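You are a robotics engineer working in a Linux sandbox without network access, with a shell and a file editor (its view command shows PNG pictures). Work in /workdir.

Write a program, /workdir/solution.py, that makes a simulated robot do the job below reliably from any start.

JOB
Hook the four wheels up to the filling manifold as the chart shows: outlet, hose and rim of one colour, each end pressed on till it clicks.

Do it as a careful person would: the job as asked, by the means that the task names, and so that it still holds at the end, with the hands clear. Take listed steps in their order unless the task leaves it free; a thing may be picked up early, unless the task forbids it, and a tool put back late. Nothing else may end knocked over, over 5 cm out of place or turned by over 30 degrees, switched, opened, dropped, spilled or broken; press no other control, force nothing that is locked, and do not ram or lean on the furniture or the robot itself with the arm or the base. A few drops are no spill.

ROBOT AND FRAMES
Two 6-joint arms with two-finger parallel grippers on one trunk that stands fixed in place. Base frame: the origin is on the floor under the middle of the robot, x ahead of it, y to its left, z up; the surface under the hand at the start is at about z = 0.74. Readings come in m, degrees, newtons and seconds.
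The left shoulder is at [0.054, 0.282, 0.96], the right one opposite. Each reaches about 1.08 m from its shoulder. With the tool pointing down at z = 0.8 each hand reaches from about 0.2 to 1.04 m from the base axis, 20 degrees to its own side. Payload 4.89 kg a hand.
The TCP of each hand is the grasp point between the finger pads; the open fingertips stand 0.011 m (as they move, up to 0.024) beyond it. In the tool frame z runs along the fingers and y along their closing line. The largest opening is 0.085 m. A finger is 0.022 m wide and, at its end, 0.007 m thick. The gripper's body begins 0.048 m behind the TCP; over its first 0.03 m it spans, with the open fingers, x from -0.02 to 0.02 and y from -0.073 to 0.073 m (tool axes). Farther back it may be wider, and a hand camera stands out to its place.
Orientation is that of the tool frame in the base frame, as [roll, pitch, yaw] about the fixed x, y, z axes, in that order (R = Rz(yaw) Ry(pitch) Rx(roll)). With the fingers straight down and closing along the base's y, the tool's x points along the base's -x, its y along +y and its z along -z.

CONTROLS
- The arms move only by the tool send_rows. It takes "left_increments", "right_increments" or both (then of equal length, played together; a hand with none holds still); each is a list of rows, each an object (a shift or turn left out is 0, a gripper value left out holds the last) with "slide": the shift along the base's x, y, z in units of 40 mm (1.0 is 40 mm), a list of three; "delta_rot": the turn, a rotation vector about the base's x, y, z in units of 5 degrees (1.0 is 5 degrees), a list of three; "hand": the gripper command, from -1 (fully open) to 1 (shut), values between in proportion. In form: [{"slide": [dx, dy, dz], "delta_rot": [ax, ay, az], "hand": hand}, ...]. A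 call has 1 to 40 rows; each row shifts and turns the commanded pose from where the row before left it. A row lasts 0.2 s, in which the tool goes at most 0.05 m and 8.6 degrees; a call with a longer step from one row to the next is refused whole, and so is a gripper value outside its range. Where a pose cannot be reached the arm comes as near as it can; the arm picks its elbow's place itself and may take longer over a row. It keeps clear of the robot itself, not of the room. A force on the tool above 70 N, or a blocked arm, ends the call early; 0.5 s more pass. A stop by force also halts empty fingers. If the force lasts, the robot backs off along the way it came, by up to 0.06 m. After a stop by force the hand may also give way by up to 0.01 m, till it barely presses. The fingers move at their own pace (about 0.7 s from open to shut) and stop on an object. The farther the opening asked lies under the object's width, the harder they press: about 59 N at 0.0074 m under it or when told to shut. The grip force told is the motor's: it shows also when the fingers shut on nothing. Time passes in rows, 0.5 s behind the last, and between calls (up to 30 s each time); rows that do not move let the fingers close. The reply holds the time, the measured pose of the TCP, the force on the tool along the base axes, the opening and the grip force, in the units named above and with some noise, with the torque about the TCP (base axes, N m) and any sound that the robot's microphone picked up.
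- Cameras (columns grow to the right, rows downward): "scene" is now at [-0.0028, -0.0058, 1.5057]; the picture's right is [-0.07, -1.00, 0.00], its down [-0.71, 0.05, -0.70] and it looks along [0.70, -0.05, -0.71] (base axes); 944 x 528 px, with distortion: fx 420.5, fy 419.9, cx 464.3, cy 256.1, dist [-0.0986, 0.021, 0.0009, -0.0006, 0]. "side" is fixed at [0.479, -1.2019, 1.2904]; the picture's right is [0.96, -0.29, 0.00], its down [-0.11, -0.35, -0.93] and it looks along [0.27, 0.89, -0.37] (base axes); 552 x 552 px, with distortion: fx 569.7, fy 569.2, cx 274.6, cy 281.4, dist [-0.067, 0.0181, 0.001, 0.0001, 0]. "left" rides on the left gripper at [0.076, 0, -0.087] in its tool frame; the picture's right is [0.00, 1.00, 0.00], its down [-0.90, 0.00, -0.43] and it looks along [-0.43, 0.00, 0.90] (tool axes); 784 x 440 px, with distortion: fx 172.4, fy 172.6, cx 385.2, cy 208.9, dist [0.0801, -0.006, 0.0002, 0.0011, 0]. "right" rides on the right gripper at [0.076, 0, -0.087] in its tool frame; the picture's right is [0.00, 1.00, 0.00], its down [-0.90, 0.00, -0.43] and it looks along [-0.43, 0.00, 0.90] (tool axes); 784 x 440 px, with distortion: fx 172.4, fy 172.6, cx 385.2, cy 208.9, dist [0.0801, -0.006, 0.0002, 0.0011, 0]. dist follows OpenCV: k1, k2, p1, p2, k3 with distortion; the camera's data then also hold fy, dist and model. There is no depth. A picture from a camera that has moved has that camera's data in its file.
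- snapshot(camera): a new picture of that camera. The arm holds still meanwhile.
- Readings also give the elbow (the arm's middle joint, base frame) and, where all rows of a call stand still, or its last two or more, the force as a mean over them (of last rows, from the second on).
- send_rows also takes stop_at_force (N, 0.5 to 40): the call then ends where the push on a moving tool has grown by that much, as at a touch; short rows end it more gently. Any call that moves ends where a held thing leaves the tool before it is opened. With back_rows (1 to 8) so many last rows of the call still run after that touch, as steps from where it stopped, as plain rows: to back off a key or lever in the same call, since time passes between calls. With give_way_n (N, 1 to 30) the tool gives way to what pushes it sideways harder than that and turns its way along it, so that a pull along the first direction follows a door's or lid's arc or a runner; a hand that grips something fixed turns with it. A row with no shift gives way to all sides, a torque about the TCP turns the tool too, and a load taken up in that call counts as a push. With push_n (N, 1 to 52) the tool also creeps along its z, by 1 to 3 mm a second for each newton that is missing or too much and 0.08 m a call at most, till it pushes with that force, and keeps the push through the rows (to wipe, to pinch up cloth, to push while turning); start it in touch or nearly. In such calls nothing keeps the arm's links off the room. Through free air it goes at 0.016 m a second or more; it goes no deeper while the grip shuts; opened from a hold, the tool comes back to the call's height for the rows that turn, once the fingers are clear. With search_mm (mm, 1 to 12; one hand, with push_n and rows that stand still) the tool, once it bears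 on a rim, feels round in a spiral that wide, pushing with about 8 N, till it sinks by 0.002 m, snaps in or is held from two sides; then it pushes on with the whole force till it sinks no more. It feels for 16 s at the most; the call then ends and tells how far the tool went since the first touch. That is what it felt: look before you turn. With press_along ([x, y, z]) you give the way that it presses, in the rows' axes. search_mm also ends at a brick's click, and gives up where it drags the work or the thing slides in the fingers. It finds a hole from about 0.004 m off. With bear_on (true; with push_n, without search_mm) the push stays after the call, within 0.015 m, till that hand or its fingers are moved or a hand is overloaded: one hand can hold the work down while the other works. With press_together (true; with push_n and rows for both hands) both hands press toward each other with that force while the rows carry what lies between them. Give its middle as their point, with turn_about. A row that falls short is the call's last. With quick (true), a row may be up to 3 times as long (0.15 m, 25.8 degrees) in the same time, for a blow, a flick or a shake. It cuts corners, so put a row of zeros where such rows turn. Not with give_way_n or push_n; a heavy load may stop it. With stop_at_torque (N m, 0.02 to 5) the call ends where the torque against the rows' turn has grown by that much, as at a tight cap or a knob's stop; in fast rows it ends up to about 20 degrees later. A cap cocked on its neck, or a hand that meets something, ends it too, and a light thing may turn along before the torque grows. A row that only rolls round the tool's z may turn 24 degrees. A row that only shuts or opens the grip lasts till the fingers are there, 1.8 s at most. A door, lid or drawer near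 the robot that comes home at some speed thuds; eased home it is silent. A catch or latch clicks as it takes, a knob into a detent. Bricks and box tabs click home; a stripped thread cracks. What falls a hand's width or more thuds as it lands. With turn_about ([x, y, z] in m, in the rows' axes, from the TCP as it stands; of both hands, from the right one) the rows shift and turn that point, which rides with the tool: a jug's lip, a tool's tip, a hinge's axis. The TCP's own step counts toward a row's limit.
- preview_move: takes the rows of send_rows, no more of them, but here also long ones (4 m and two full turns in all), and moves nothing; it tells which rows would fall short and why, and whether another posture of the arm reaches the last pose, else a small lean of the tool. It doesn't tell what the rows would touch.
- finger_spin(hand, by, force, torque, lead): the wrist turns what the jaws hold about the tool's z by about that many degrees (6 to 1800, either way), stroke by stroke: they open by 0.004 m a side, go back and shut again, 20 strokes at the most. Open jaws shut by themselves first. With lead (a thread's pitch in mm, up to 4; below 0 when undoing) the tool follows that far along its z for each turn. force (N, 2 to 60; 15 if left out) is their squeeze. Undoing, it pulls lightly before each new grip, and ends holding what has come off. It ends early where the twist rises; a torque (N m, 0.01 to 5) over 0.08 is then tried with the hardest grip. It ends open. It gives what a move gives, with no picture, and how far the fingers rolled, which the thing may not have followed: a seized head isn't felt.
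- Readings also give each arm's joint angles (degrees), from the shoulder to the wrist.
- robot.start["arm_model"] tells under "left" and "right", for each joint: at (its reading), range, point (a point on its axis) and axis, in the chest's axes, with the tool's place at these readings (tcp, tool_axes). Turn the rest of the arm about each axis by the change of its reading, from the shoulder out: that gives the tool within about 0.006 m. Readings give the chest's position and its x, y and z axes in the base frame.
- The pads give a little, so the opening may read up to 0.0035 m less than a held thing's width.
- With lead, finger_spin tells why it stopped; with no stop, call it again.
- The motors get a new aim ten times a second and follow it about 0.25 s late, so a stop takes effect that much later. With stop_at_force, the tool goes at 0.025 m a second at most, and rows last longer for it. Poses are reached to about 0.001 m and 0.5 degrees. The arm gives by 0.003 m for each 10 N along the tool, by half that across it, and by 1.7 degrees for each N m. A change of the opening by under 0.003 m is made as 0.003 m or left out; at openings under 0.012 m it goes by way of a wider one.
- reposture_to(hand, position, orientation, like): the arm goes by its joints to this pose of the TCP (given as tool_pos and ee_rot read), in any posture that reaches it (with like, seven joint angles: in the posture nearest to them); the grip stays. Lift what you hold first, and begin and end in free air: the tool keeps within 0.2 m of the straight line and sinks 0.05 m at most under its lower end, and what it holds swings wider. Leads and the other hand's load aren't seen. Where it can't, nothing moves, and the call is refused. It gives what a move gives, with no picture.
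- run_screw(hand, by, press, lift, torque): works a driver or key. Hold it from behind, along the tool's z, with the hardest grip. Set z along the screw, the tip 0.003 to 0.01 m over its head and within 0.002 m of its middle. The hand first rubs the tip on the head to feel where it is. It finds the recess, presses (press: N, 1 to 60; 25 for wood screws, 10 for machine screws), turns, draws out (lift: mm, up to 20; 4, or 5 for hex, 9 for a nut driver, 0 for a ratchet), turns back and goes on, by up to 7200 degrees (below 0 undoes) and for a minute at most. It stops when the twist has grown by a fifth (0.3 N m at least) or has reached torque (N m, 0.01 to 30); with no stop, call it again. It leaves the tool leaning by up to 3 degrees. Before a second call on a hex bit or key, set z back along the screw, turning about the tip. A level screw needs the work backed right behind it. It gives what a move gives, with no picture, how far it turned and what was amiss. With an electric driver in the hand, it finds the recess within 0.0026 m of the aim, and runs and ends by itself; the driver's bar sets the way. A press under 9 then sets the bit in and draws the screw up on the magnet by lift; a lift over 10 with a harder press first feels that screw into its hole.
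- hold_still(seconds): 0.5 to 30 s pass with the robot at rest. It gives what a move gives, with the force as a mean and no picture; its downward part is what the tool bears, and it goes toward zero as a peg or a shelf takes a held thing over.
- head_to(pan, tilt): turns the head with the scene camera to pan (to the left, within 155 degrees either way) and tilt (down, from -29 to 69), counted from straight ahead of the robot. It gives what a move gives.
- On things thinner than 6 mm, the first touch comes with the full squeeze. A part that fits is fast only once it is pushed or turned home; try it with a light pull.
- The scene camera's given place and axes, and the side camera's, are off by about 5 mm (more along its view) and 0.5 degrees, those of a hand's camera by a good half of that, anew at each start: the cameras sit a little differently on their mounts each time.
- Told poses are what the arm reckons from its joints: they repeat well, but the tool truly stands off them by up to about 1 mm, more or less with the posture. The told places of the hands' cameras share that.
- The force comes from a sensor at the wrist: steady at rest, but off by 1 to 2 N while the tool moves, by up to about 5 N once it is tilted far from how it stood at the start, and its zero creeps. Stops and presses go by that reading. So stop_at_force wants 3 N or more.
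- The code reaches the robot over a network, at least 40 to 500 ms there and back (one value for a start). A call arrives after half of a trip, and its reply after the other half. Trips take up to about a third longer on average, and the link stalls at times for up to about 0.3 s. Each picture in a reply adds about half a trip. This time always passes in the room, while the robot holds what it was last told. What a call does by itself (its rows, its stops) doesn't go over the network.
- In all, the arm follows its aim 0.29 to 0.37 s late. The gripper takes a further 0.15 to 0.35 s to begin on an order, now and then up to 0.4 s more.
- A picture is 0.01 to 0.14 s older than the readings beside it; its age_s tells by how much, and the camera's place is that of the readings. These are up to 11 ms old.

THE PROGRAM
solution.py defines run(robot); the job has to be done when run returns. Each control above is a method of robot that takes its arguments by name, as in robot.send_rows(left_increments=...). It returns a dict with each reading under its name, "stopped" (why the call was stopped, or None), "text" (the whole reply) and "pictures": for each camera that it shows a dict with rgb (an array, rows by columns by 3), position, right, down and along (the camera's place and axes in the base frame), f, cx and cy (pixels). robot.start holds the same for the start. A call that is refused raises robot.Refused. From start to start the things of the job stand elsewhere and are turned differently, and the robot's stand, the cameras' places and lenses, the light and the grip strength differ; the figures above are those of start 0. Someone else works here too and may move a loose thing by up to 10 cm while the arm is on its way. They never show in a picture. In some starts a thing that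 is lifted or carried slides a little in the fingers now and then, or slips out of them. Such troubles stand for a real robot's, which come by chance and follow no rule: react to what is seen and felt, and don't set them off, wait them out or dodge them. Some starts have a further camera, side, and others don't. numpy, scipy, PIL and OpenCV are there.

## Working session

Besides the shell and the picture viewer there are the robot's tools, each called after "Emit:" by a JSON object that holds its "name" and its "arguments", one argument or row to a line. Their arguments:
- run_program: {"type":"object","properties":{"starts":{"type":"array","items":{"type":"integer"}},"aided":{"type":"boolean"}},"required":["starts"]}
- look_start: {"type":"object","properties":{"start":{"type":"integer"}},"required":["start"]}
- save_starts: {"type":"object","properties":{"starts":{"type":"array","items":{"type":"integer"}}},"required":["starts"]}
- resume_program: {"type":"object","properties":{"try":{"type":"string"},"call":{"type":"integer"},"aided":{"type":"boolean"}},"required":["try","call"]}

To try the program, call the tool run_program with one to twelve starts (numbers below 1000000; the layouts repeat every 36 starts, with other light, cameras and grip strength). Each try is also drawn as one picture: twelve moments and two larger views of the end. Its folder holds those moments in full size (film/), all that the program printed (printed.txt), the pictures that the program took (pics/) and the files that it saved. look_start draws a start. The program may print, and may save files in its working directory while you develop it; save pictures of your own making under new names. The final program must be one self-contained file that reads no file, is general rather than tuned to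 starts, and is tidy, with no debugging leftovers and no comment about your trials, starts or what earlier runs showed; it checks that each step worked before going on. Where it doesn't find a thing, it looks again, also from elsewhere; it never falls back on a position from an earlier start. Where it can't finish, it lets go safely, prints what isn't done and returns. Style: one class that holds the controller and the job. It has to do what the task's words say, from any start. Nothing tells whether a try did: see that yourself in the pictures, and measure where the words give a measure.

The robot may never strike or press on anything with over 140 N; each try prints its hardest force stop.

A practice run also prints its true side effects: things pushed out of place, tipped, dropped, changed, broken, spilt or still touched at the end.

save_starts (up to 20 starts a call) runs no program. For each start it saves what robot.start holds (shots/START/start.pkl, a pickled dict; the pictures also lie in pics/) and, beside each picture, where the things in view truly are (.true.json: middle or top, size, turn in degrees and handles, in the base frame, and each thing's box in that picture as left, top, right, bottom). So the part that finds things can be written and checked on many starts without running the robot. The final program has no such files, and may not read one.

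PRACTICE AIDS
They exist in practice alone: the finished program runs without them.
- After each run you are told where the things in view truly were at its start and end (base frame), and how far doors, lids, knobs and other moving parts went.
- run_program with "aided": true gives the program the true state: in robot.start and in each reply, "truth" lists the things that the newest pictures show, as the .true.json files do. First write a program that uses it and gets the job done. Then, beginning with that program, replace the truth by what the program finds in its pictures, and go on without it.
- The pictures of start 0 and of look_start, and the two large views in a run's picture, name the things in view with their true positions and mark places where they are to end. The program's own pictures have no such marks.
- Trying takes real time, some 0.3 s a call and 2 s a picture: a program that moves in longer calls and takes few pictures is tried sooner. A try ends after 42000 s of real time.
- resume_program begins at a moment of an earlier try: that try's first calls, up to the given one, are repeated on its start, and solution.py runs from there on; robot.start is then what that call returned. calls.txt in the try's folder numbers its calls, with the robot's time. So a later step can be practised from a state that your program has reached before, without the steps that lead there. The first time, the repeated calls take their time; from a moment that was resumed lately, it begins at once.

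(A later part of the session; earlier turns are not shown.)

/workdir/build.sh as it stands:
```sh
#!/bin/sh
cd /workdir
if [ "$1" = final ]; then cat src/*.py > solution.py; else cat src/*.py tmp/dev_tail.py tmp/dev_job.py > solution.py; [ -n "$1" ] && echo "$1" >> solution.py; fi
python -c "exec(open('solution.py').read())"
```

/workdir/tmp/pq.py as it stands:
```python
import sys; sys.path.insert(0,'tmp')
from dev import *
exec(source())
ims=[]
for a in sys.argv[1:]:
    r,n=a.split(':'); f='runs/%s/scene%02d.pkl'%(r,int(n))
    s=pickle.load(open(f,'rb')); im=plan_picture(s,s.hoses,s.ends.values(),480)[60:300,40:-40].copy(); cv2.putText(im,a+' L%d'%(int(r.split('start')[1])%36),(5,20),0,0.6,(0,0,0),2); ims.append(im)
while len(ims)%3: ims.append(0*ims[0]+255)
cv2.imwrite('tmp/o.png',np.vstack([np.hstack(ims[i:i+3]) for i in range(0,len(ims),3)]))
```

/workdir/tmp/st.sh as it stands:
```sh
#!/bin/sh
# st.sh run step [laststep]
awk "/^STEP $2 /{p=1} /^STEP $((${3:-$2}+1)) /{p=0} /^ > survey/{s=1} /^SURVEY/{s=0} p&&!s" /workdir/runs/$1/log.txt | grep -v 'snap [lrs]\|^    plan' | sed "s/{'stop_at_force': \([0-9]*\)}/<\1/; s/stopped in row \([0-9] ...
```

Emit:
{"name": "run_program", "arguments": {
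  "starts": [276,240,168,132,96],
  "aided": true
}}

```text
start 276: the program ran to its end; ended at 169 s after 45 calls; force stops 0; side effects: none; picture: runs/043_start276/film.png
truly, at the start (base frame, m): red filling hose middle [0.759, 0.185, 0.768]; red hose plug middle [0.675, 0.404, 0.749], turned -171.0 degrees; red valve chuck middle [0.94, 0.054, 0.791], turned 72.0 degrees; green filling hose middle [0.649, -0.134, 0.744]; green hose plug middle [0.692, 0.108, 0.749], turned 171.0 degrees; green valve chuck middle [0.645, -0.373, 0.749], turned -179.0 degrees; yellow filling hose middle [0.715, 0.203, 0.745]; yellow hose plug middle [0.705, 0.382, 0.749], turned -170.0 degrees; yellow valve chuck middle [0.72, 0.032, 0.749], turned -174.0 degrees; blue filling hose middle [0.734, -0.272, 0.745]; blue hose plug middle [0.728, -0.093, 0.749], turned -170.0 degrees; blue valve chuck middle [0.736, -0.443, 0.749], turned -173.0 degrees; red-rimmed wheel middle [0.855, 0.265, 0.779], turned -90.0 degrees; green-rimmed wheel middle [0.855, -0.265, 0.779], turned -90.0 degrees; yellow-rimmed wheel middle [0.926, 0.087, 0.779], turned -89.0 degrees
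truly, at the end (base frame, m): red filling hose middle [0.743, 0.158, 0.768]; red hose plug middle [0.662, 0.362, 0.749], turned 177.0 degrees; red valve chuck middle [0.94, 0.055, 0.792], turned 70.0 degrees; green filling hose middle [0.649, -0.134, 0.744]; green hose plug middle [0.692, 0.108, 0.749], turned 171.0 degrees; green valve chuck middle [0.645, -0.373, 0.749], turned -179.0 degrees; yellow filling hose middle [0.708, 0.203, 0.745]; yellow hose plug middle [0.695, 0.381, 0.749], turned 179.0 degrees; yellow valve chuck middle [0.72, 0.032, 0.749], turned -178.0 degrees; blue filling hose middle [0.734, -0.272, 0.745]; blue hose plug middle [0.728, -0.093, 0.749], turned -170.0 degrees; blue valve chuck middle [0.736, -0.443, 0.749], turned -173.0 degrees
Not done: these hose ends are not clicked on: red plug, red chuck, yellow plug, yellow chuck, green plug, green chuck, blue plug, blue chuck

start 240: the program ran to its end; ended at 184 s after 40 calls; force stops 0; side effects: none; picture: runs/043_start240/film.png
truly, at the start (base frame, m): red filling hose middle [0.759, 0.185, 0.768]; red hose plug middle [0.675, 0.404, 0.749], turned -171.0 degrees; red valve chuck middle [0.94, 0.054, 0.791], turned 72.0 degrees; green filling hose middle [0.649, -0.134, 0.744]; green hose plug middle [0.692, 0.108, 0.749], turned 171.0 degrees; green valve chuck middle [0.645, -0.373, 0.749], turned -179.0 degrees; yellow filling hose middle [0.715, 0.203, 0.745]; yellow hose plug middle [0.705, 0.382, 0.749], turned -170.0 degrees; yellow valve chuck middle [0.72, 0.032, 0.749], turned -174.0 degrees; blue filling hose middle [0.734, -0.272, 0.745]; blue hose plug middle [0.728, -0.093, 0.749], turned -170.0 degrees; blue valve chuck middle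 [0.736, -0.443, 0.749], turned -173.0 degrees; red-rimmed wheel middle [0.855, 0.265, 0.779], turned -90.0 degrees; yellow-rimmed wheel middle [0.926, 0.087, 0.779], turned -89.0 degrees; green-rimmed wheel middle [0.855, -0.265, 0.779], turned -90.0 degrees
truly, at the end (base frame, m): red filling hose middle [0.715, 0.259, 0.758]; red hose plug middle [0.722, 0.498, 0.749], turned -176.0 degrees; red valve chuck middle [0.803, 0.137, 0.75], turned 136.0 degrees; green filling hose middle [0.649, -0.134, 0.744]; green hose plug middle [0.692, 0.108, 0.749], turned 164.0 degrees; green valve chuck middle [0.645, -0.373, 0.749], turned -179.0 degrees; yellow filling hose middle [0.713, 0.203, 0.745]; yellow hose plug middle [0.705, 0.382, 0.749], turned -178.0 degrees; yellow valve chuck middle [0.72, 0.032, 0.749], turned -177.0 degrees; blue filling hose middle [0.734, -0.272, 0.745]; blue hose plug middle [0.728, -0.093, 0.749], turned -170.0 degrees; blue valve chuck middle [0.736, -0.443, 0.749], turned -173.0 degrees
Not done: these hose ends are not clicked on: red plug, red chuck, yellow plug, yellow chuck, green plug, green chuck, blue plug, blue chuck

start 168: the program ran to its end; ended at 192 s after 40 calls; force stops 0; side effects: none; picture: runs/043_start168/film.png
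truly, at the start (base frame, m): red filling hose middle [0.759, 0.185, 0.768]; red hose plug middle [0.675, 0.404, 0.749], turned -171.0 degrees; red valve chuck middle [0.94, 0.054, 0.791], turned 72.0 degrees; green filling hose middle [0.649, -0.134, 0.744]; green hose plug middle [0.692, 0.108, 0.749], turned 171.0 degrees; green valve chuck middle [0.645, -0.373, 0.749], turned -179.0 degrees; yellow filling hose middle [0.715, 0.203, 0.745]; yellow hose plug middle [0.705, 0.382, 0.749], turned -170.0 degrees; yellow valve chuck middle [0.72, 0.032, 0.749], turned -174.0 degrees; blue filling hose middle [0.734, -0.272, 0.745]; blue hose plug middle [0.728, -0.093, 0.749], turned -170.0 degrees; blue valve chuck middle [0.736, -0.443, 0.749], turned -173.0 degrees; green-rimmed wheel middle [0.855, -0.265, 0.779], turned -90.0 degrees; red-rimmed wheel middle [0.855, 0.265, 0.779], turned -90.0 degrees; blue-rimmed wheel middle [0.948, -0.095, 0.779], turned -90.0 degrees
truly, at the end (base frame, m): red filling hose middle [0.711, 0.256, 0.757]; red hose plug middle [0.719, 0.491, 0.749], turned -174.0 degrees; red valve chuck middle [0.799, 0.146, 0.749], turned 141.0 degrees; green filling hose middle [0.649, -0.134, 0.744]; green hose plug middle [0.692, 0.108, 0.749], turned 164.0 degrees; green valve chuck middle [0.645, -0.373, 0.749], turned -179.0 degrees; yellow filling hose middle [0.71, 0.203, 0.745]; yellow hose plug middle [0.705, 0.381, 0.749], turned -179.0 degrees; yellow valve chuck middle [0.72, 0.032, 0.749], turned -175.0 degrees; blue filling hose middle [0.734, -0.272, 0.745]; blue hose plug middle [0.728, -0.093, 0.749], turned -170.0 degrees; blue valve chuck middle [0.736, -0.443, 0.749], turned -173.0 degrees
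Not done: these hose ends are not clicked on: red plug, red chuck, yellow plug, yellow chuck, green plug, green chuck, blue plug, blue chuck

start 132: the program ran to its end; ended at 187 s after 40 calls; force stops 0; side effects: none; picture: runs/043_start132/film.png
truly, at the start (base frame, m): red filling hose middle [0.759, 0.185, 0.768]; red hose plug middle [0.675, 0.404, 0.749], turned -171.0 degrees; red valve chuck middle [0.94, 0.054, 0.791], turned 72.0 degrees; green filling hose middle [0.649, -0.134, 0.744]; green hose plug middle [0.692, 0.108, 0.749], turned 171.0 degrees; green valve chuck middle [0.645, -0.373, 0.749], turned -179.0 degrees; yellow filling hose middle [0.715, 0.203, 0.745]; yellow hose plug middle [0.705, 0.382, 0.749], turned -170.0 degrees; yellow valve chuck middle [0.72, 0.032, 0.749], turned -174.0 degrees; blue filling hose middle [0.734, -0.272, 0.745]; blue hose plug middle [0.728, -0.093, 0.749], turned -170.0 degrees; blue valve chuck middle [0.736, -0.443, 0.749], turned -173.0 degrees; green-rimmed wheel middle [0.855, -0.265, 0.779], turned -90.0 degrees; red-rimmed wheel middle [0.855, 0.265, 0.779], turned -90.0 degrees; blue-rimmed wheel middle [0.948, -0.095, 0.779], turned -90.0 degrees
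truly, at the end (base frame, m): red filling hose middle [0.739, 0.188, 0.747]; red hose plug middle [0.739, 0.437, 0.749], turned -180.0 degrees; red valve chuck middle [0.756, -0.051, 0.749], turned 0.0 degrees; green filling hose middle [0.648, -0.134, 0.744]; green hose plug middle [0.686, 0.11, 0.749], turned 166.0 degrees; green valve chuck middle [0.645, -0.373, 0.749], turned 176.0 degrees; yellow filling hose middle [0.705, 0.2, 0.745]; yellow hose plug middle [0.706, 0.379, 0.749], turned 180.0 degrees; yellow valve chuck middle [0.718, 0.03, 0.749], turned -167.0 degrees; blue filling hose middle [0.734, -0.272, 0.745]; blue hose plug middle [0.728, -0.093, 0.749], turned -170.0 degrees; blue valve chuck middle [0.736, -0.443, 0.749], turned -173.0 degrees
Not done: these hose ends are not clicked on: red plug, red chuck, yellow plug, yellow chuck, green plug, green chuck, blue plug, blue chuck

start 96: the program ran to its end; ended at 196 s after 40 calls; force stops 0; side effects: none; picture: runs/043_start96/film.png
truly, at the start (base frame, m): red filling hose middle [0.759, 0.185, 0.768]; red hose plug middle [0.675, 0.404, 0.749], turned -171.0 degrees; red valve chuck middle [0.94, 0.054, 0.791], turned 72.0 degrees; green filling hose middle [0.649, -0.134, 0.744]; green hose plug middle [0.692, 0.108, 0.749], turned 171.0 degrees; green valve chuck middle [0.645, -0.373, 0.749], turned -179.0 degrees; yellow filling hose middle [0.715, 0.203, 0.745]; yellow hose plug middle [0.705, 0.382, 0.749], turned -170.0 degrees; yellow valve chuck middle [0.72, 0.032, 0.749], turned -174.0 degrees; blue filling hose middle [0.734, -0.272, 0.745]; blue hose plug middle [0.728, -0.093, 0.749], turned -170.0 degrees; blue valve chuck middle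 [0.736, -0.443, 0.749], turned -173.0 degrees; green-rimmed wheel middle [0.855, -0.265, 0.779], turned -90.0 degrees; red-rimmed wheel middle [0.855, 0.265, 0.779], turned -90.0 degrees
truly, at the end (base frame, m): red filling hose middle [0.722, 0.191, 0.751]; red hose plug middle [0.774, 0.412, 0.749], turned -46.0 degrees; red valve chuck middle [0.763, -0.043, 0.749], turned -178.0 degrees; green filling hose middle [0.648, -0.134, 0.744]; green hose plug middle [0.688, 0.109, 0.749], turned 165.0 degrees; green valve chuck middle [0.645, -0.373, 0.749], turned 176.0 degrees; yellow filling hose middle [0.707, 0.204, 0.745]; yellow hose plug middle [0.705, 0.383, 0.749], turned -179.0 degrees; yellow valve chuck middle [0.721, 0.034, 0.749], turned -164.0 degrees; blue filling hose middle [0.734, -0.272, 0.745]; blue hose plug middle [0.728, -0.093, 0.749], turned -170.0 degrees; blue valve chuck middle [0.736, -0.443, 0.749], turned -173.0 degrees
Not done: these hose ends are not clicked on: red plug, red chuck, yellow plug, yellow chuck, green plug, green chuck, blue plug, blue chuck
```

```bash
cd /workdir && for s in 276 240 168 132 96; do tmp/st.sh 043_start$s 1 | grep -v '   end \|^ > \|INCOMPL\|SURVEY'; done; python3 tmp/pq.py 043_start276:2 043_start240:2 043_start168:2 043_start132:2 043_start96:2
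```

```text
STEP 1 right red hose cost 16.7 | grasp c5.0 slant 45 open 0.036 az -86 at [0.68 0.35 0.75] beyond 0.06 | hang True to [ 0.68 -0.13  0.78] az -90
   #23 r t92 40  [0.6602, 0.2804, 1.0203] F [-0.2, -2.7, -0.3] w 0.0355  
   #24 r t94 3  [0.6675, 0.3278, 1.0205] F [-0.5, -3.0, 0.0] w 0.0355  
   #25 r t102 7 <6 [0.6675, 0.3294, 0.8226] F [-0.5, -2.3, 0.5] w 0.0355  
   #26 r t105 2 <6 [0.6741, 0.3328, 0.7904] F [-0.7, -2.3, 0.2] w 0.0355  
   #27 r t107 8 <7 [0.6788, 0.3362, 0.7691] F [-0.2, -2.5, 0.2] w 0.0355  
   #28 r t110 1  [0.6792, 0.3359, 0.7692] F [-0.2, -2.3, 3.0] w 0.0048  
TAKE [-0.0098  0.      0.0217] [0.7  0.   0.71] m0.00 0.0048
   #29 r t113 29 <5 [0.6617, 0.3119, 0.8402] F [-0.2, -2.0, -0.6] w 0.0008 stopped in row 5 (right hand): the held thing left the tool; 
CARRY False
LAID
   #30 r t115 1  [0.6615, 0.3122, 0.8405] F [0.0, -2.1, -0.1] w 0.0316  
   #31 r t123 7 <5 [0.6615, 0.3118, 1.0194] F [-0.1, -2.1, 0.1] w 0.0316  
   #32 r t129 26  [0.6788, -0.2202, 1.0201] F [0.9, 0.4, -0.4] w 0.0316  
real 237.3837387561798 cpu 87.694369721
STEP 1 left red hose cost 16.4 | grasp c0.2 slant 90 open 0.036 az 134 at [0.78 0.12 0.79] beyond 0.15 | hang True to [0.73 0.18 0.77] az 90
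   #14 l t55 36  [0.7984, 0.1539, 1.0204] F [-0.4, -0.4, 0.1] w 0.0363  
   #15 l t63 7 <6 [0.7993, 0.1534, 0.8392] F [-0.6, -0.5, 0.9] w 0.0363  
   #16 l t65 2 <6 [0.7923, 0.1339, 0.8134] F [-0.2, -0.5, -0.3] w 0.0363  
   #17 l t68 7 <7 [0.7865, 0.1224, 0.7957] F [0.3, -0.5, 0.2] w 0.0363  
   #18 l t70 1  [0.7865, 0.1224, 0.7956] F [0.5, -0.2, 0.1] w 0.0051  
TAKE [-0.0047  0.      0.0119] [ 1.  0. -0.] m0.00 0.0051
   #19 l t92 26 <5 [0.6779, 0.4035, 1.1773] F [0.0, -0.3, -1.4] w 0.0051  
   #20 l t120 40 <5 [0.7308, 0.207, 0.8602] F [-0.3, -0.6, 0.2] w 0.0051  
   #21 l t129 13 <5 [0.7314, 0.1767, 0.7804] F [-0.5, 0.2, 0.6] w 0.0051  
CARRY True
   #22 l t130 2 <4 [0.731, 0.1768, 0.766] F [-0.7, 0.1, 0.1] w 0.0051  
   #23 l t132 1  [0.7309, 0.1768, 0.7659] F [-0.5, -0.1, -0.1] w 0.0315  
   #24 l t139 6 <5 [0.7305, 0.177, 0.9152] F [-0.4, -0.2, -0.4] w 0.0312  
LAID
   #26 l t144 4 <5 [0.7305, 0.1767, 1.0204] F [-0.8, -0.2, -0.7] w 0.0312  
   #27 l t148 15  [0.6809, 0.22, 1.0201] F [-0.5, -0.6, -0.3] w 0.0312  
real 285.3222916126251 cpu 53.642427434
STEP 1 left red hose cost 17.6 | grasp c0.6 slant 90 open 0.036 az 135 at [0.78 0.12 0.78] beyond 0.15 | hang True to [0.73 0.17 0.77] az 91
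   #14 l t59 35  [0.7909, 0.1421, 1.0204] F [-0.5, -0.9, 0.3] w 0.036  
   #15 l t67 7 <6 [0.7909, 0.1421, 0.8444] F [-0.4, -1.4, 0.6] w 0.036  
   #16 l t69 2 <6 [0.7859, 0.1263, 0.8137] F [-0.3, -1.0, 0.4] w 0.036  
   #17 l t72 8 <7 [0.7844, 0.1188, 0.7948] F [-0.4, -1.3, 0.5] w 0.036  
   #18 l t74 1  [0.7815, 0.1168, 0.7983] F [-7.4, -5.6, 7.4] w 0.0052  
TAKE [-0.0053  0.      0.0141] [ 1.   -0.    0.01] m0.00 0.0052
   #19 l t97 22 <5 [0.6806, 0.4034, 1.1736] F [0.0, -0.5, -0.9] w 0.0052  
   #20 l t124 40 <5 [0.7286, 0.2028, 0.8609] F [-0.6, -1.0, 0.3] w 0.0052  
   #21 l t133 13 <5 [0.7285, 0.1731, 0.7807] F [-0.4, -0.1, 0.2] w 0.0052  
CARRY True
   #22 l t134 2 <4 [0.7291, 0.1722, 0.7666] F [-0.4, -0.6, 1.0] w 0.0052  
   #23 l t136 1  [0.729, 0.1722, 0.7662] F [-0.5, -0.2, 0.5] w 0.0324  
   #24 l t143 6 <5 [0.7301, 0.1724, 0.9162] F [-0.1, -0.2, 0.4] w 0.032  
LAID
   #26 l t149 4 <5 [0.7292, 0.1721, 1.0199] F [0.0, -0.8, 0.1] w 0.032  
   #27 l t153 16  [0.6801, 0.2208, 1.0198] F [0.4, 0.7, -1.0] w 0.032  
real 286.5346927642822 cpu 57.573573883
STEP 1 left red hose cost 16.5 | grasp c0.1 slant 90 open 0.036 az 138 at [0.78 0.12 0.79] beyond 0.15 | hang True to [0.73 0.12 0.77] az 90
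   #14 l t56 35  [0.7878, 0.142, 1.02] F [-0.2, 1.2, -0.2] w 0.036  
   #15 l t64 6 <6 [0.7869, 0.1422, 0.8474] F [0.3, 1.1, 0.1] w 0.036  
   #16 l t67 2 <6 [0.7838, 0.1281, 0.818] F [0.1, 0.9, -0.3] w 0.036  
   #17 l t69 7 <7 [0.7804, 0.1189, 0.7981] F [0.3, 0.9, -0.1] w 0.036  
   #18 l t71 1  [0.7805, 0.119, 0.7982] F [0.2, 1.0, -0.2] w 0.0052  
TAKE [-0.004  0.     0.012] [ 1.  0. -0.] m0.00 0.0052
   #19 l t94 22 <5 [0.6775, 0.401, 1.1766] F [0.1, 0.1, -1.0] w 0.0052  
   #20 l t120 40 <5 [0.729, 0.1557, 0.8476] F [0.3, -0.4, 0.3] w 0.0052  
   #21 l t128 12 <5 [0.7282, 0.1161, 0.781] F [0.1, 0.7, -0.4] w 0.0052  
CARRY True
   #22 l t130 2 <4 [0.7304, 0.1151, 0.7653] F [0.2, 0.0, 0.1] w 0.0052  
   #23 l t132 1  [0.7304, 0.1151, 0.7652] F [0.1, -0.2, 0.2] w 0.0324  
   #24 l t139 6 <5 [0.7304, 0.1149, 0.9154] F [0.1, 0.1, -0.4] w 0.0324  
LAID
   #26 l t145 4 <5 [0.7302, 0.1149, 1.0204] F [0.5, -0.1, -0.6] w 0.0324  
   #27 l t149 17  [0.6807, 0.22, 1.0204] F [-0.1, -0.5, -0.2] w 0.0324  
real 276.2226822376251 cpu 53.776789547
STEP 1 left red hose cost 15.7 | grasp c0.4 slant 90 open 0.036 az 136 at [0.78 0.11 0.78] beyond 0.15 | hang True to [0.73 0.12 0.77] az 90
   #14 l t58 36  [0.7986, 0.15, 1.0195] F [0.6, -0.4, -0.1] w 0.0355  
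   #15 l t67 7 <6 [0.7984, 0.1511, 0.8388] F [0.0, -0.9, -0.4] w 0.0355  
   #16 l t70 2 <6 [0.7916, 0.1322, 0.8125] F [0.2, -1.1, 0.3] w 0.0355  
   #17 l t72 7 <7 [0.7882, 0.1186, 0.7949] F [0.0, 0.0, -0.2] w 0.0355  
   #18 l t75 1  [0.7882, 0.119, 0.7954] F [-0.4, -0.1, 2.3] w 0.0051  
TAKE [-0.0052  0.      0.0119] [ 1.  0. -0.] m0.00 0.0051
   #19 l t98 25 <5 [0.6777, 0.4032, 1.1758] F [-0.2, -0.3, -0.9] w 0.0051  
   #20 l t124 40 <5 [0.7299, 0.1552, 0.8483] F [0.5, -0.8, 0.1] w 0.0051  
   #21 l t133 12 <5 [0.7301, 0.1157, 0.7815] F [-0.2, -0.1, -0.1] w 0.0051  
CARRY True
   #22 l t134 2 <4 [0.7302, 0.1156, 0.7684] F [-0.1, -0.2, 1.5] w 0.0051 STOP 2  
   #23 l t136 1  [0.7303, 0.1156, 0.768] F [0.2, -0.5, 0.3] w 0.0324  
   #24 l t144 6 <5 [0.7298, 0.1159, 0.9182] F [0.2, 0.3, -0.2] w 0.0324  
LAID
   #26 l t150 4 <5 [0.7295, 0.1159, 1.0197] F [-0.2, 0.0, -0.7] w 0.0324  
   #27 l t154 17  [0.6805, 0.2196, 1.0197] F [-0.8, -0.3, 0.2] w 0.0324  
real 300.80673122406006 cpu 56.02745654
```

View /workdir/tmp/o.png

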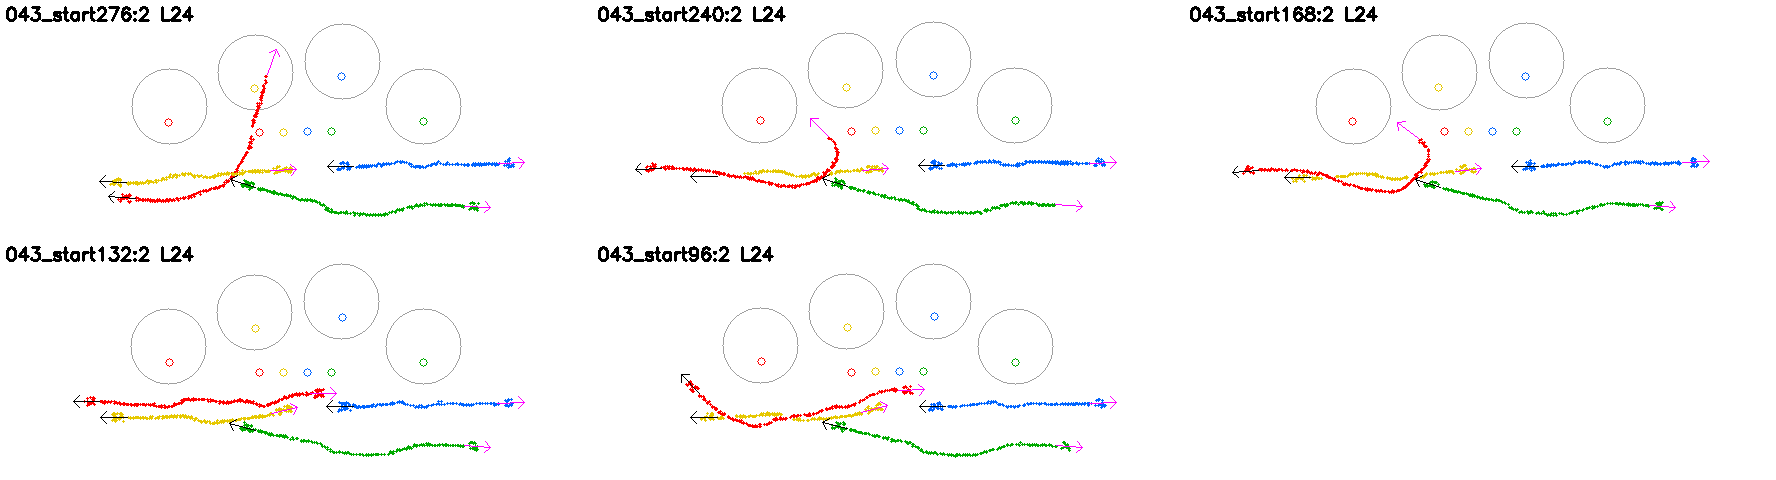

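```bash
cd /workdir && cat > tmp/slips.py <<'E'
import sys,re,glob,collections
T=collections.defaultdict(collections.Counter); ex=collections.defaultdict(list)
for run in sys.argv[1:]:
    try: blks=open(run+'/log.txt').read().split('\nSTEP ')[1:]
    except Exception: continue
    for b in blks:
        head=b.split('\n')[0]; w=head.split()
        m=re.search(r'grasp c([\d.]+) slant (\d+).*? at \[ ?(\S+) +(\S+) +([\d.]+)',head)
        if not m: continue
        kind=w[3]; b=b.split('> survey')[0]
        res='notake' if 'TAKE None' in b else 'retraced' if 'RETRACED' in b else 'lost' if 'CARRY False' in b else 'gave' if 'GAVE BACK' in b else 'ok'
        key=(kind,int(m[2]),'low' if float(m[5])<=0.75 else 'up')
        T[key][res]+=1
        if res!='ok': ex[key].append('%s:%s:%s'%(run[5:].replace('_start',':'),w[0],res[0]))
for k in sorted(T): print(k,dict(T[k]),' '.join(ex[k]))
E
python3 tmp/slips.py runs/02[4-9]_* runs/03* runs/04*
```

```text
('chuck', 45, 'low') {'ok': 125, 'lost': 7} 024:84:4:l 024:84:14:l 024:96:3:l 024:96:8:l 026:49:3:l 026:67:8:l 029:120:19:l
('chuck', 45, 'up') {'ok': 43, 'notake': 3} 026:67:13:n 026:67:14:n 029:120:2:n
('chuck', 55, 'low') {'ok': 42, 'lost': 1} 026:55:3:l
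('chuck', 55, 'up') {'gave': 1, 'ok': 3, 'notake': 1} 024:75:14:g 036:139:2:n
('chuck', 65, 'low') {'ok': 8} 
('hose', 45, 'low') {'ok': 1, 'retraced': 1, 'lost': 1} 029:98:11:r 043:276:1:l
('hose', 65, 'low') {'ok': 10, 'notake': 1} 038:168:1:n
('hose', 65, 'up') {'ok': 11, 'retraced': 1} 026:67:15:r
('hose', 90, 'low') {'ok': 76, 'notake': 2} 029:89:18:n 036:159:6:n
('hose', 90, 'up') {'ok': 75, 'retraced': 6, 'notake': 2} 024:75:2:r 024:84:8:n 024:87:7:r 026:49:5:r 029:103:9:r 029:120:21:r 029:85:9:r 040:183:12:n
('plug', 45, 'low') {'ok': 114, 'gave': 3, 'lost': 9, 'notake': 4} 024:75:5:g 024:75:6:g 024:75:8:g 024:87:12:l 024:96:9:l 026:111:5:n 026:49:11:l 029:114:1:l 029:120:7:l 029:120:9:l 029:132:1:n 029:89:6:n 029:89:16:n 029:98:3:l 029:98:5:l 036:156:9:l
('plug', 45, 'up') {'ok': 18, 'retraced': 1} 029:89:11:r
('plug', 55, 'low') {'ok': 48, 'notake': 3, 'lost': 2} 024:74:5:n 024:75:18:n 024:75:20:l 029:89:14:n 040:240:10:l
('plug', 55, 'up') {'ok': 5} 
('plug', 65, 'low') {'ok': 33, 'notake': 1} 029:89:15:n
('plug', 65, 'up') {'ok': 3, 'lost': 1} 040:174:6:l
```

```bash
cd /workdir && rm -rf runs/036_*/pics runs/043_*/pics; df -h . | tail -1; ./build.sh && cp solution.py tmp/solution_044.py && rm -rf tmp/src_v10 && cp -r src tmp/src_v10
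```

```text
/dev/vda        252G  3.4G   78G   5% /
```

Emit:
{"name": "run_program", "arguments": {
  "starts": [312,255,59,61,63,64,65,68,69,70,71,72]
}}

```text
start 312: the program ran to its end; ended at 1635 s after 491 calls; force stops 0; side effects: none; picture: runs/044_start312/film.png
truly, at the start (base frame, m): red filling hose middle [0.759, 0.185, 0.768]; red hose plug middle [0.675, 0.404, 0.749], turned -171.0 degrees; red valve chuck middle [0.94, 0.054, 0.791], turned 72.0 degrees; green filling hose middle [0.649, -0.134, 0.744]; green hose plug middle [0.692, 0.108, 0.749], turned 171.0 degrees; green valve chuck middle [0.645, -0.373, 0.749], turned -179.0 degrees; yellow filling hose middle [0.715, 0.203, 0.745]; yellow hose plug middle [0.705, 0.382, 0.749], turned -170.0 degrees; yellow valve chuck middle [0.72, 0.032, 0.749], turned -174.0 degrees; blue filling hose middle [0.734, -0.272, 0.745]; blue hose plug middle [0.728, -0.093, 0.749], turned -170.0 degrees; blue valve chuck middle [0.736, -0.443, 0.749], turned -173.0 degrees; green-rimmed wheel middle [0.855, -0.265, 0.779], turned -90.0 degrees; blue-rimmed wheel middle [0.948, -0.095, 0.779], turned -90.0 degrees
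truly, at the end (base frame, m): red filling hose middle [0.842, 0.176, 0.937]; red hose plug middle [0.8, 0.075, 0.822], turned 159.0 degrees; red valve chuck middle [0.816, 0.264, 0.83], turned -9.0 degrees; green filling hose middle [0.804, -0.166, 0.95]; green hose plug middle [0.8, -0.075, 0.822], turned 0.0 degrees; green valve chuck middle [0.807, -0.267, 0.83], turned -80.0 degrees; yellow filling hose middle [0.852, 0.026, 0.913]; yellow hose plug middle [0.801, 0.025, 0.822], turned 44.0 degrees; yellow valve chuck middle [0.889, 0.085, 0.83], turned 36.0 degrees; blue filling hose middle [0.856, -0.065, 0.919]; blue hose plug middle [0.8, -0.025, 0.822], turned -70.0 degrees; blue valve chuck middle [0.914, -0.095, 0.83], turned 0.0 degrees

start 255: the program ran to its end; ended at 1561 s after 434 calls; force stops 0; side effects: none; picture: runs/044_start255/film.png
truly, at the start (base frame, m): red filling hose middle [0.715, 0.186, 0.744]; red hose plug middle [0.743, 0.433, 0.749], turned -179.0 degrees; red valve chuck middle [0.693, -0.055, 0.749], turned -178.0 degrees; green filling hose middle [0.759, -0.024, 0.762]; green hose plug middle [0.929, 0.085, 0.756], turned 98.0 degrees; green valve chuck middle [0.707, -0.241, 0.749], turned -20.0 degrees; yellow filling hose middle [0.792, 0.345, 0.745]; yellow hose plug middle [0.808, 0.523, 0.749], turned -178.0 degrees; yellow valve chuck middle [0.773, 0.175, 0.749], turned 178.0 degrees; blue filling hose middle [0.79, -0.171, 0.745]; blue hose plug middle [0.761, 0.006, 0.749], turned -162.0 degrees; blue valve chuck middle [0.814, -0.341, 0.749], turned -166.0 degrees; green-rimmed wheel middle [0.902, -0.176, 0.779], turned -88.0 degrees
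truly, at the end (base frame, m): red filling hose middle [0.879, 0.252, 0.944]; red hose plug middle [0.85, 0.175, 0.822], turned 45.0 degrees; red valve chuck middle [0.87, 0.376, 0.83], turned 81.0 degrees; green filling hose middle [0.855, -0.081, 0.948]; green hose plug middle [0.85, 0.025, 0.822], turned 126.0 degrees; green valve chuck middle [0.857, -0.18, 0.831], turned -115.0 degrees; yellow filling hose middle [0.88, 0.147, 0.913]; yellow hose plug middle [0.85, 0.125, 0.822], turned -111.0 degrees; yellow valve chuck middle [0.95, 0.188, 0.83], turned 145.0 degrees; blue filling hose middle [0.908, 0.034, 0.919]; blue hose plug middle [0.85, 0.075, 0.822], turned -101.0 degrees; blue valve chuck middle [0.966, 0.002, 0.83], turned -75.0 degrees

start 59: the program ran to its end; ended at 1151 s after 384 calls; force stops 0; side effects: none; picture: runs/044_start59/film.png
truly, at the start (base frame, m): red filling hose middle [0.677, 0.123, 0.744]; red hose plug middle [0.679, 0.372, 0.749], turned -173.0 degrees; red valve chuck middle [0.679, -0.118, 0.749], turned -177.0 degrees; green filling hose middle [0.73, -0.008, 0.744]; green hose plug middle [0.76, 0.239, 0.749], turned -180.0 degrees; green valve chuck middle [0.701, -0.248, 0.749], turned 177.0 degrees; yellow filling hose middle [0.794, 0.339, 0.745]; yellow hose plug middle [0.792, 0.517, 0.749], turned -173.0 degrees; yellow valve chuck middle [0.792, 0.167, 0.749], turned -176.0 degrees; blue filling hose middle [0.778, -0.092, 0.745]; blue hose plug middle [0.782, 0.087, 0.749], turned -173.0 degrees; blue valve chuck middle [0.77, -0.264, 0.749], turned -177.0 degrees; red-rimmed wheel middle [0.893, 0.367, 0.779], turned -90.0 degrees
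truly, at the end (base frame, m): red filling hose middle [0.875, 0.253, 0.944]; red hose plug middle [0.851, 0.175, 0.822], turned 56.0 degrees; red valve chuck middle [0.85, 0.373, 0.831], turned 91.0 degrees; green filling hose middle [0.869, -0.061, 0.95]; green hose plug middle [0.85, 0.025, 0.822], turned -1.0 degrees; green valve chuck middle [0.883, -0.167, 0.83], turned -80.0 degrees; yellow filling hose middle [0.897, 0.132, 0.914]; yellow hose plug middle [0.85, 0.125, 0.822], turned -101.0 degrees; yellow valve chuck middle [0.953, 0.182, 0.83], turned 95.0 degrees; blue filling hose middle [0.908, 0.034, 0.919]; blue hose plug middle [0.85, 0.075, 0.822], turned -100.0 degrees; blue valve chuck middle [0.966, 0.002, 0.83], turned -88.0 degrees

start 61: the program ran to its end; ended at 1240 s after 379 calls; force stops 0; side effects: none; picture: runs/044_start61/film.png
truly, at the start (base frame, m): red filling hose middle [0.633, 0.043, 0.744]; red hose plug middle [0.632, 0.292, 0.749], turned -173.0 degrees; red valve chuck middle [0.636, -0.199, 0.749], turned -176.0 degrees; green filling hose middle [0.689, -0.126, 0.744]; green hose plug middle [0.683, 0.123, 0.749], turned -172.0 degrees; green valve chuck middle [0.695, -0.367, 0.749], turned -175.0 degrees; yellow filling hose middle [0.727, 0.238, 0.745]; yellow hose plug middle [0.732, 0.417, 0.749], turned -174.0 degrees; yellow valve chuck middle [0.719, 0.066, 0.749], turned -178.0 degrees; blue filling hose middle [0.752, -0.263, 0.745]; blue hose plug middle [0.712, -0.088, 0.749], turned -163.0 degrees; blue valve chuck middle [0.787, -0.431, 0.749], turned -151.0 degrees; red-rimmed wheel middle [0.836, 0.273, 0.779], turned -88.0 degrees; green-rimmed wheel middle [0.832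, -0.269, 0.78], turned -92.0 degrees
truly, at the end (base frame, m): red filling hose middle [0.818, 0.155, 0.946]; red hose plug middle [0.8, 0.075, 0.822], turned 5.0 degrees; red valve chuck middle [0.801, 0.272, 0.83], turned 91.0 degrees; green filling hose middle [0.806, -0.13, 0.953]; green hose plug middle [0.8, -0.075, 0.822], turned 0.0 degrees; green valve chuck middle [0.8, -0.201, 0.83], turned -80.0 degrees; yellow filling hose middle [0.854, 0.077, 0.916]; yellow hose plug middle [0.8, 0.025, 0.822], turned 69.0 degrees; yellow valve chuck middle [0.913, 0.093, 0.83], turned 46.0 degrees; blue filling hose middle [0.846, -0.054, 0.914]; blue hose plug middle [0.8, -0.025, 0.822], turned 109.0 degrees; blue valve chuck middle [0.915, -0.1, 0.831], turned -85.0 degrees

start 63: the program ran to its end; ended at 1312 s after 387 calls; force stops 0; side effects: none; picture: runs/044_start63/film.png
truly, at the start (base frame, m): red filling hose middle [0.637, 0.195, 0.744]; red hose plug middle [0.641, 0.444, 0.749], turned -174.0 degrees; red valve chuck middle [0.636, -0.046, 0.749], turned -177.0 degrees; green filling hose middle [0.724, -0.071, 0.744]; green hose plug middle [0.68, 0.174, 0.749], turned -166.0 degrees; green valve chuck middle [0.775, -0.307, 0.749], turned -169.0 degrees; yellow filling hose middle [0.715, 0.356, 0.745]; yellow hose plug middle [0.692, 0.533, 0.749], turned -166.0 degrees; yellow valve chuck middle [0.734, 0.185, 0.749], turned -169.0 degrees; blue filling hose middle [0.708, -0.1, 0.748]; blue hose plug middle [0.731, 0.077, 0.749], turned -106.0 degrees; blue valve chuck middle [0.688, -0.27, 0.749], turned -172.0 degrees; green-rimmed wheel middle [0.832, -0.17, 0.779], turned -89.0 degrees
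truly, at the end (base frame, m): red filling hose middle [0.817, 0.245, 0.947]; red hose plug middle [0.8, 0.175, 0.822], turned -29.0 degrees; red valve chuck middle [0.81, 0.361, 0.83], turned 70.0 degrees; green filling hose middle [0.8, -0.068, 0.95]; green hose plug middle [0.8, 0.025, 0.822], turned 0.0 degrees; green valve chuck middle [0.795, -0.17, 0.83], turned -81.0 degrees; yellow filling hose middle [0.858, 0.177, 0.915]; yellow hose plug middle [0.8, 0.125, 0.822], turned 79.0 degrees; yellow valve chuck middle [0.922, 0.192, 0.83], turned 105.0 degrees; blue filling hose middle [0.871, 0.052, 0.913]; blue hose plug middle [0.8, 0.075, 0.822], turned 125.0 degrees; blue valve chuck middle [0.915, 0.002, 0.83], turned 74.0 degrees

start 64: the program ran to its end; ended at 1551 s after 432 calls; force stops 0; side effects: none; picture: runs/044_start64/film.png
truly, at the start (base frame, m): red filling hose middle [0.635, 0.064, 0.744]; red hose plug middle [0.63, 0.313, 0.749], turned -172.0 degrees; red valve chuck middle [0.642, -0.177, 0.749], turned -175.0 degrees; green filling hose middle [0.678, -0.057, 0.744]; green hose plug middle [0.702, 0.191, 0.749], turned -178.0 degrees; green valve chuck middle [0.656, -0.297, 0.749], turned 178.0 degrees; yellow filling hose middle [0.747, 0.278, 0.745]; yellow hose plug middle [0.753, 0.457, 0.749], turned -175.0 degrees; yellow valve chuck middle [0.738, 0.107, 0.749], turned -179.0 degrees; blue filling hose middle [0.702, -0.191, 0.745]; blue hose plug middle [0.727, -0.014, 0.749], turned -179.0 degrees; blue valve chuck middle [0.675, -0.36, 0.749], turned 177.0 degrees; green-rimmed wheel middle [0.843, -0.27, 0.779], turned -89.0 degrees; red-rimmed wheel middle [0.835, 0.277, 0.779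], turned -89.0 degrees; blue-rimmed wheel middle [0.95, -0.098, 0.779], turned -90.0 degrees
truly, at the end (base frame, m): red filling hose middle [0.826, 0.156, 0.942]; red hose plug middle [0.8, 0.075, 0.822], turned 45.0 degrees; red valve chuck middle [0.798, 0.277, 0.83], turned 91.0 degrees; green filling hose middle [0.804, -0.168, 0.951]; green hose plug middle [0.8, -0.075, 0.822], turned -56.0 degrees; green valve chuck middle [0.805, -0.27, 0.83], turned -69.0 degrees; yellow filling hose middle [0.843, 0.043, 0.913]; yellow hose plug middle [0.8, 0.025, 0.822], turned -111.0 degrees; yellow valve chuck middle [0.915, 0.091, 0.83], turned 133.0 degrees; blue filling hose middle [0.857, -0.067, 0.919]; blue hose plug middle [0.8, -0.025, 0.822], turned -110.0 degrees; blue valve chuck middle [0.916, -0.098, 0.83], turned -68.0 degrees

start 65: the program ran to its end; ended at 1575 s after 511 calls; force stops 0; side effects: none; picture: runs/044_start65/film.png
truly, at the start (base frame, m): red filling hose middle [0.656, 0.088, 0.744]; red hose plug middle [0.661, 0.337, 0.749], turned -174.0 degrees; red valve chuck middle [0.654, -0.154, 0.749], turned -177.0 degrees; green filling hose middle [0.69, -0.118, 0.744]; green hose plug middle [0.708, 0.131, 0.749], turned -177.0 degrees; green valve chuck middle [0.674, -0.358, 0.749], turned 180.0 degrees; yellow filling hose middle [0.718, 0.227, 0.745]; yellow hose plug middle [0.697, 0.405, 0.749], turned -167.0 degrees; yellow valve chuck middle [0.734, 0.056, 0.749], turned -170.0 degrees; blue filling hose middle [0.751, -0.26, 0.745]; blue hose plug middle [0.738, -0.082, 0.749], turned -167.0 degrees; blue valve chuck middle [0.759, -0.432, 0.749], turned -171.0 degrees; red-rimmed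 wheel middle [0.857, 0.27, 0.779], turned -87.0 degrees; yellow-rimmed wheel middle [0.95, 0.098, 0.779], turned -90.0 degrees; green-rimmed wheel middle [0.855, -0.265, 0.779], turned -90.0 degrees
truly, at the end (base frame, m): red filling hose middle [0.85, 0.119, 0.897]; red hose plug middle [0.8, 0.075, 0.822], turned 46.0 degrees; red valve chuck middle [0.816, 0.267, 0.83], turned 90.0 degrees; green filling hose middle [0.802, -0.162, 0.951]; green hose plug middle [0.8, -0.075, 0.822], turned -1.0 degrees; green valve chuck middle [0.81, -0.264, 0.831], turned -70.0 degrees; yellow filling hose middle [0.845, 0.053, 0.914]; yellow hose plug middle [0.8, 0.025, 0.822], turned -92.0 degrees; yellow valve chuck middle [0.911, 0.104, 0.83], turned 92.0 degrees; blue filling hose middle [0.85, -0.06, 0.92]; blue hose plug middle [0.8, -0.025, 0.822], turned -70.0 degrees; blue valve chuck middle [0.902, -0.084, 0.83], turned 1.0 degrees

start 68: the program ran to its end; ended at 1151 s after 374 calls; force stops 0; side effects: none; picture: runs/044_start68/film.png
truly, at the start (base frame, m): red filling hose middle [0.632, 0.157, 0.744]; red hose plug middle [0.626, 0.406, 0.749], turned -171.0 degrees; red valve chuck middle [0.642, -0.084, 0.749], turned -175.0 degrees; green filling hose middle [0.686, 0.01, 0.744]; green hose plug middle [0.678, 0.259, 0.749], turned -171.0 degrees; green valve chuck middle [0.694, -0.231, 0.749], turned -174.0 degrees; yellow filling hose middle [0.731, 0.364, 0.745]; yellow hose plug middle [0.715, 0.542, 0.749], turned -168.0 degrees; yellow valve chuck middle [0.742, 0.193, 0.749], turned -172.0 degrees; blue filling hose middle [0.757, -0.146, 0.745]; blue hose plug middle [0.727, 0.03, 0.749], turned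 -164.0 degrees; blue valve chuck middle [0.784, -0.316, 0.749], turned -159.0 degrees; red-rimmed wheel middle [0.855, 0.368, 0.779], turned -92.0 degrees; yellow-rimmed wheel middle [0.962, 0.191, 0.779], turned -89.0 degrees; green-rimmed wheel middle [0.841, -0.172, 0.779], turned -94.0 degrees
truly, at the end (base frame, m): red filling hose middle [0.829, 0.248, 0.944]; red hose plug middle [0.8, 0.175, 0.822], turned -30.0 degrees; red valve chuck middle [0.817, 0.369, 0.83], turned 81.0 degrees; green filling hose middle [0.802, -0.06, 0.951]; green hose plug middle [0.8, 0.025, 0.822], turned -1.0 degrees; green valve chuck middle [0.797, -0.161, 0.83], turned -80.0 degrees; yellow filling hose middle [0.862, 0.176, 0.914]; yellow hose plug middle [0.8, 0.125, 0.822], turned 79.0 degrees; yellow valve chuck middle [0.927, 0.19, 0.83], turned 105.0 degrees; blue filling hose middle [0.86, 0.059, 0.916]; blue hose plug middle [0.8, 0.075, 0.822], turned -31.0 degrees; blue valve chuck middle [0.905, 0.007, 0.83], turned -90.0 degrees

start 69: the program ran to its end; ended at 1219 s after 383 calls; force stops 0; side effects: none; picture: runs/044_start69/film.png
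truly, at the start (base frame, m): red filling hose middle [0.631, 0.119, 0.744]; red hose plug middle [0.631, 0.368, 0.749], turned -173.0 degrees; red valve chuck middle [0.633, -0.123, 0.749], turned -176.0 degrees; green filling hose middle [0.672, -0.157, 0.744]; green hose plug middle [0.683, 0.092, 0.749], turned -175.0 degrees; green valve chuck middle [0.663, -0.398, 0.749], turned -178.0 degrees; yellow filling hose middle [0.771, 0.279, 0.745]; yellow hose plug middle [0.802, 0.455, 0.749], turned 177.0 degrees; yellow valve chuck middle [0.738, 0.111, 0.749], turned 173.0 degrees; blue filling hose middle [0.745, -0.173, 0.745]; blue hose plug middle [0.739, 0.006, 0.749], turned -170.0 degrees; blue valve chuck middle [0.747, -0.345, 0.749], turned -173.0 degrees; red-rimmed wheel middle [0.855, 0.265, 0.779], turned -90.0 degrees; green-rimmed wheel middle [0.862, -0.273, 0.779], turned -88.0 degrees; blue-rimmed wheel middle [0.95, -0.098, 0.779], turned -90.0 degrees; yellow-rimmed wheel middle [0.937, 0.088, 0.779], turned -87.0 degrees
truly, at the end (base frame, m): red filling hose middle [0.831, 0.144, 0.943]; red hose plug middle [0.8, 0.075, 0.822], turned 0.0 degrees; red valve chuck middle [0.814, 0.264, 0.83], turned 100.0 degrees; green filling hose middle [0.809, -0.171, 0.949]; green hose plug middle [0.8, -0.075, 0.822], turned -1.0 degrees; green valve chuck middle [0.825, -0.274, 0.83], turned -80.0 degrees; yellow filling hose middle [0.851, 0.079, 0.914]; yellow hose plug middle [0.8, 0.025, 0.822], turned 70.0 degrees; yellow valve chuck middle [0.903, 0.087, 0.83], turned 45.0 degrees; blue filling hose middle [0.836, -0.07, 0.911]; blue hose plug middle [0.8, -0.025, 0.822], turned -164.0 degrees; blue valve chuck middle [0.916,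 -0.098, 0.83], turned -48.0 degrees

start 70: the program ran to its end; ended at 1260 s after 409 calls; force stops 0; side effects: none; picture: runs/044_start70/film.png
truly, at the start (base frame, m): red filling hose middle [0.638, 0.016, 0.744]; red hose plug middle [0.635, 0.265, 0.749], turned -172.0 degrees; red valve chuck middle [0.643, -0.226, 0.749], turned -176.0 degrees; green filling hose middle [0.689, -0.258, 0.744]; green hose plug middle [0.693, -0.01, 0.749], turned -170.0 degrees; green valve chuck middle [0.695, -0.496, 0.749], turned -174.0 degrees; yellow filling hose middle [0.749, 0.18, 0.745]; yellow hose plug middle [0.758, 0.359, 0.749], turned -176.0 degrees; yellow valve chuck middle [0.736, 0.009, 0.749], turned -180.0 degrees; blue filling hose middle [0.691, -0.325, 0.748]; blue hose plug middle [0.735, -0.152, 0.749], turned -179.0 degrees; blue valve chuck middle [0.642, -0.489, 0.749], turned -180.0 degrees; green-rimmed wheel middle [0.855, -0.365, 0.779], turned -90.0 degrees; red-rimmed wheel middle [0.855, 0.165, 0.779], turned -90.0 degrees
truly, at the end (base frame, m): red filling hose middle [0.851, 0.047, 0.935]; red hose plug middle [0.8, -0.025, 0.822], turned 56.0 degrees; red valve chuck middle [0.815, 0.165, 0.83], turned 111.0 degrees; green filling hose middle [0.811, -0.266, 0.95]; green hose plug middle [0.8, -0.175, 0.822], turned -10.0 degrees; green valve chuck middle [0.819, -0.365, 0.83], turned -80.0 degrees; yellow filling hose middle [0.859, -0.045, 0.917]; yellow hose plug middle [0.8, -0.075, 0.822], turned 9.0 degrees; yellow valve chuck middle [0.913, -0.004, 0.83], turned 11.0 degrees; blue filling hose middle [0.858, -0.161, 0.919]; blue hose plug middle [0.8, -0.125, 0.822], turned -80.0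 degrees; blue valve chuck middle [0.911, -0.192, 0.83], turned -123.0 degrees

start 71: the program ran to its end; ended at 1546 s after 492 calls; force stops 0; side effects: none; picture: runs/044_start71/film.png
truly, at the start (base frame, m): red filling hose middle [0.671, 0.169, 0.744]; red hose plug middle [0.678, 0.418, 0.749], turned -175.0 degrees; red valve chuck middle [0.667, -0.072, 0.749], turned -178.0 degrees; green filling hose middle [0.684, -0.11, 0.744]; green hose plug middle [0.704, 0.138, 0.749], turned -177.0 degrees; green valve chuck middle [0.666, -0.351, 0.749], turned 179.0 degrees; yellow filling hose middle [0.725, 0.197, 0.745]; yellow hose plug middle [0.72, 0.376, 0.749], turned -172.0 degrees; yellow valve chuck middle [0.726, 0.025, 0.749], turned -175.0 degrees; blue filling hose middle [0.7, -0.258, 0.745]; blue hose plug middle [0.715, -0.079, 0.749], turned -176.0 degrees; blue valve chuck middle [0.683, -0.428, 0.749], turned -180.0 degrees; green-rimmed wheel middle [0.86, -0.274, 0.779], turned -87.0 degrees; red-rimmed wheel middle [0.857, 0.269, 0.779], turned -89.0 degrees; yellow-rimmed wheel middle [0.95, 0.098, 0.779], turned -90.0 degrees
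truly, at the end (base frame, m): red filling hose middle [0.846, 0.146, 0.939]; red hose plug middle [0.801, 0.075, 0.822], turned 55.0 degrees; red valve chuck middle [0.822, 0.267, 0.83], turned 90.0 degrees; green filling hose middle [0.814, -0.166, 0.949]; green hose plug middle [0.8, -0.075, 0.822], turned 35.0 degrees; green valve chuck middle [0.824, -0.274, 0.83], turned -90.0 degrees; yellow filling hose middle [0.866, 0.041, 0.915]; yellow hose plug middle [0.8, 0.025, 0.822], turned -8.0 degrees; yellow valve chuck middle [0.916, 0.097, 0.831], turned 80.0 degrees; blue filling hose middle [0.851, -0.064, 0.92]; blue hose plug middle [0.8, -0.025, 0.822], turned -71.0 degrees; blue valve chuck middle [0.906, -0.083, 0.831], turned 0.0 degrees

start 72: the program ran to its end; ended at 1251 s after 390 calls; force stops 0; side effects: none; picture: runs/044_start72/film.png
truly, at the start (base frame, m): red filling hose middle [0.659, 0.156, 0.744]; red hose plug middle [0.655, 0.405, 0.749], turned -172.0 degrees; red valve chuck middle [0.666, -0.086, 0.749], turned -175.0 degrees; green filling hose middle [0.706, -0.086, 0.744]; green hose plug middle [0.699, 0.163, 0.749], turned -171.0 degrees; green valve chuck middle [0.713, -0.328, 0.749], turned -174.0 degrees; yellow filling hose middle [0.75, 0.227, 0.745]; yellow hose plug middle [0.757, 0.406, 0.749], turned -175.0 degrees; yellow valve chuck middle [0.74, 0.056, 0.749], turned -179.0 degrees; blue filling hose middle [0.726, -0.255, 0.745]; blue hose plug middle [0.722, -0.076, 0.749], turned -171.0 degrees; blue valve chuck middle [0.726, -0.427, 0.749], turned -174.0 degrees; red-rimmed wheel middle [0.855, 0.265, 0.779], turned -90.0 degrees; green-rimmed wheel middle [0.867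, -0.271, 0.779], turned -93.0 degrees
truly, at the end (base frame, m): red filling hose middle [0.828, 0.144, 0.945]; red hose plug middle [0.8, 0.075, 0.822], turned 16.0 degrees; red valve chuck middle [0.81, 0.259, 0.83], turned 91.0 degrees; green filling hose middle [0.82, -0.168, 0.951]; green hose plug middle [0.8, -0.075, 0.822], turned -45.0 degrees; green valve chuck middle [0.832, -0.269, 0.83], turned -70.0 degrees; yellow filling hose middle [0.859, 0.072, 0.915]; yellow hose plug middle [0.8, 0.025, 0.822], turned 70.0 degrees; yellow valve chuck middle [0.921, 0.081, 0.83], turned 45.0 degrees; blue filling hose middle [0.867, -0.041, 0.914]; blue hose plug middle [0.8, -0.025, 0.822], turned -32.0 degrees; blue valve chuck middle [0.916, -0.098, 0.83], turned -89.0 degrees
```

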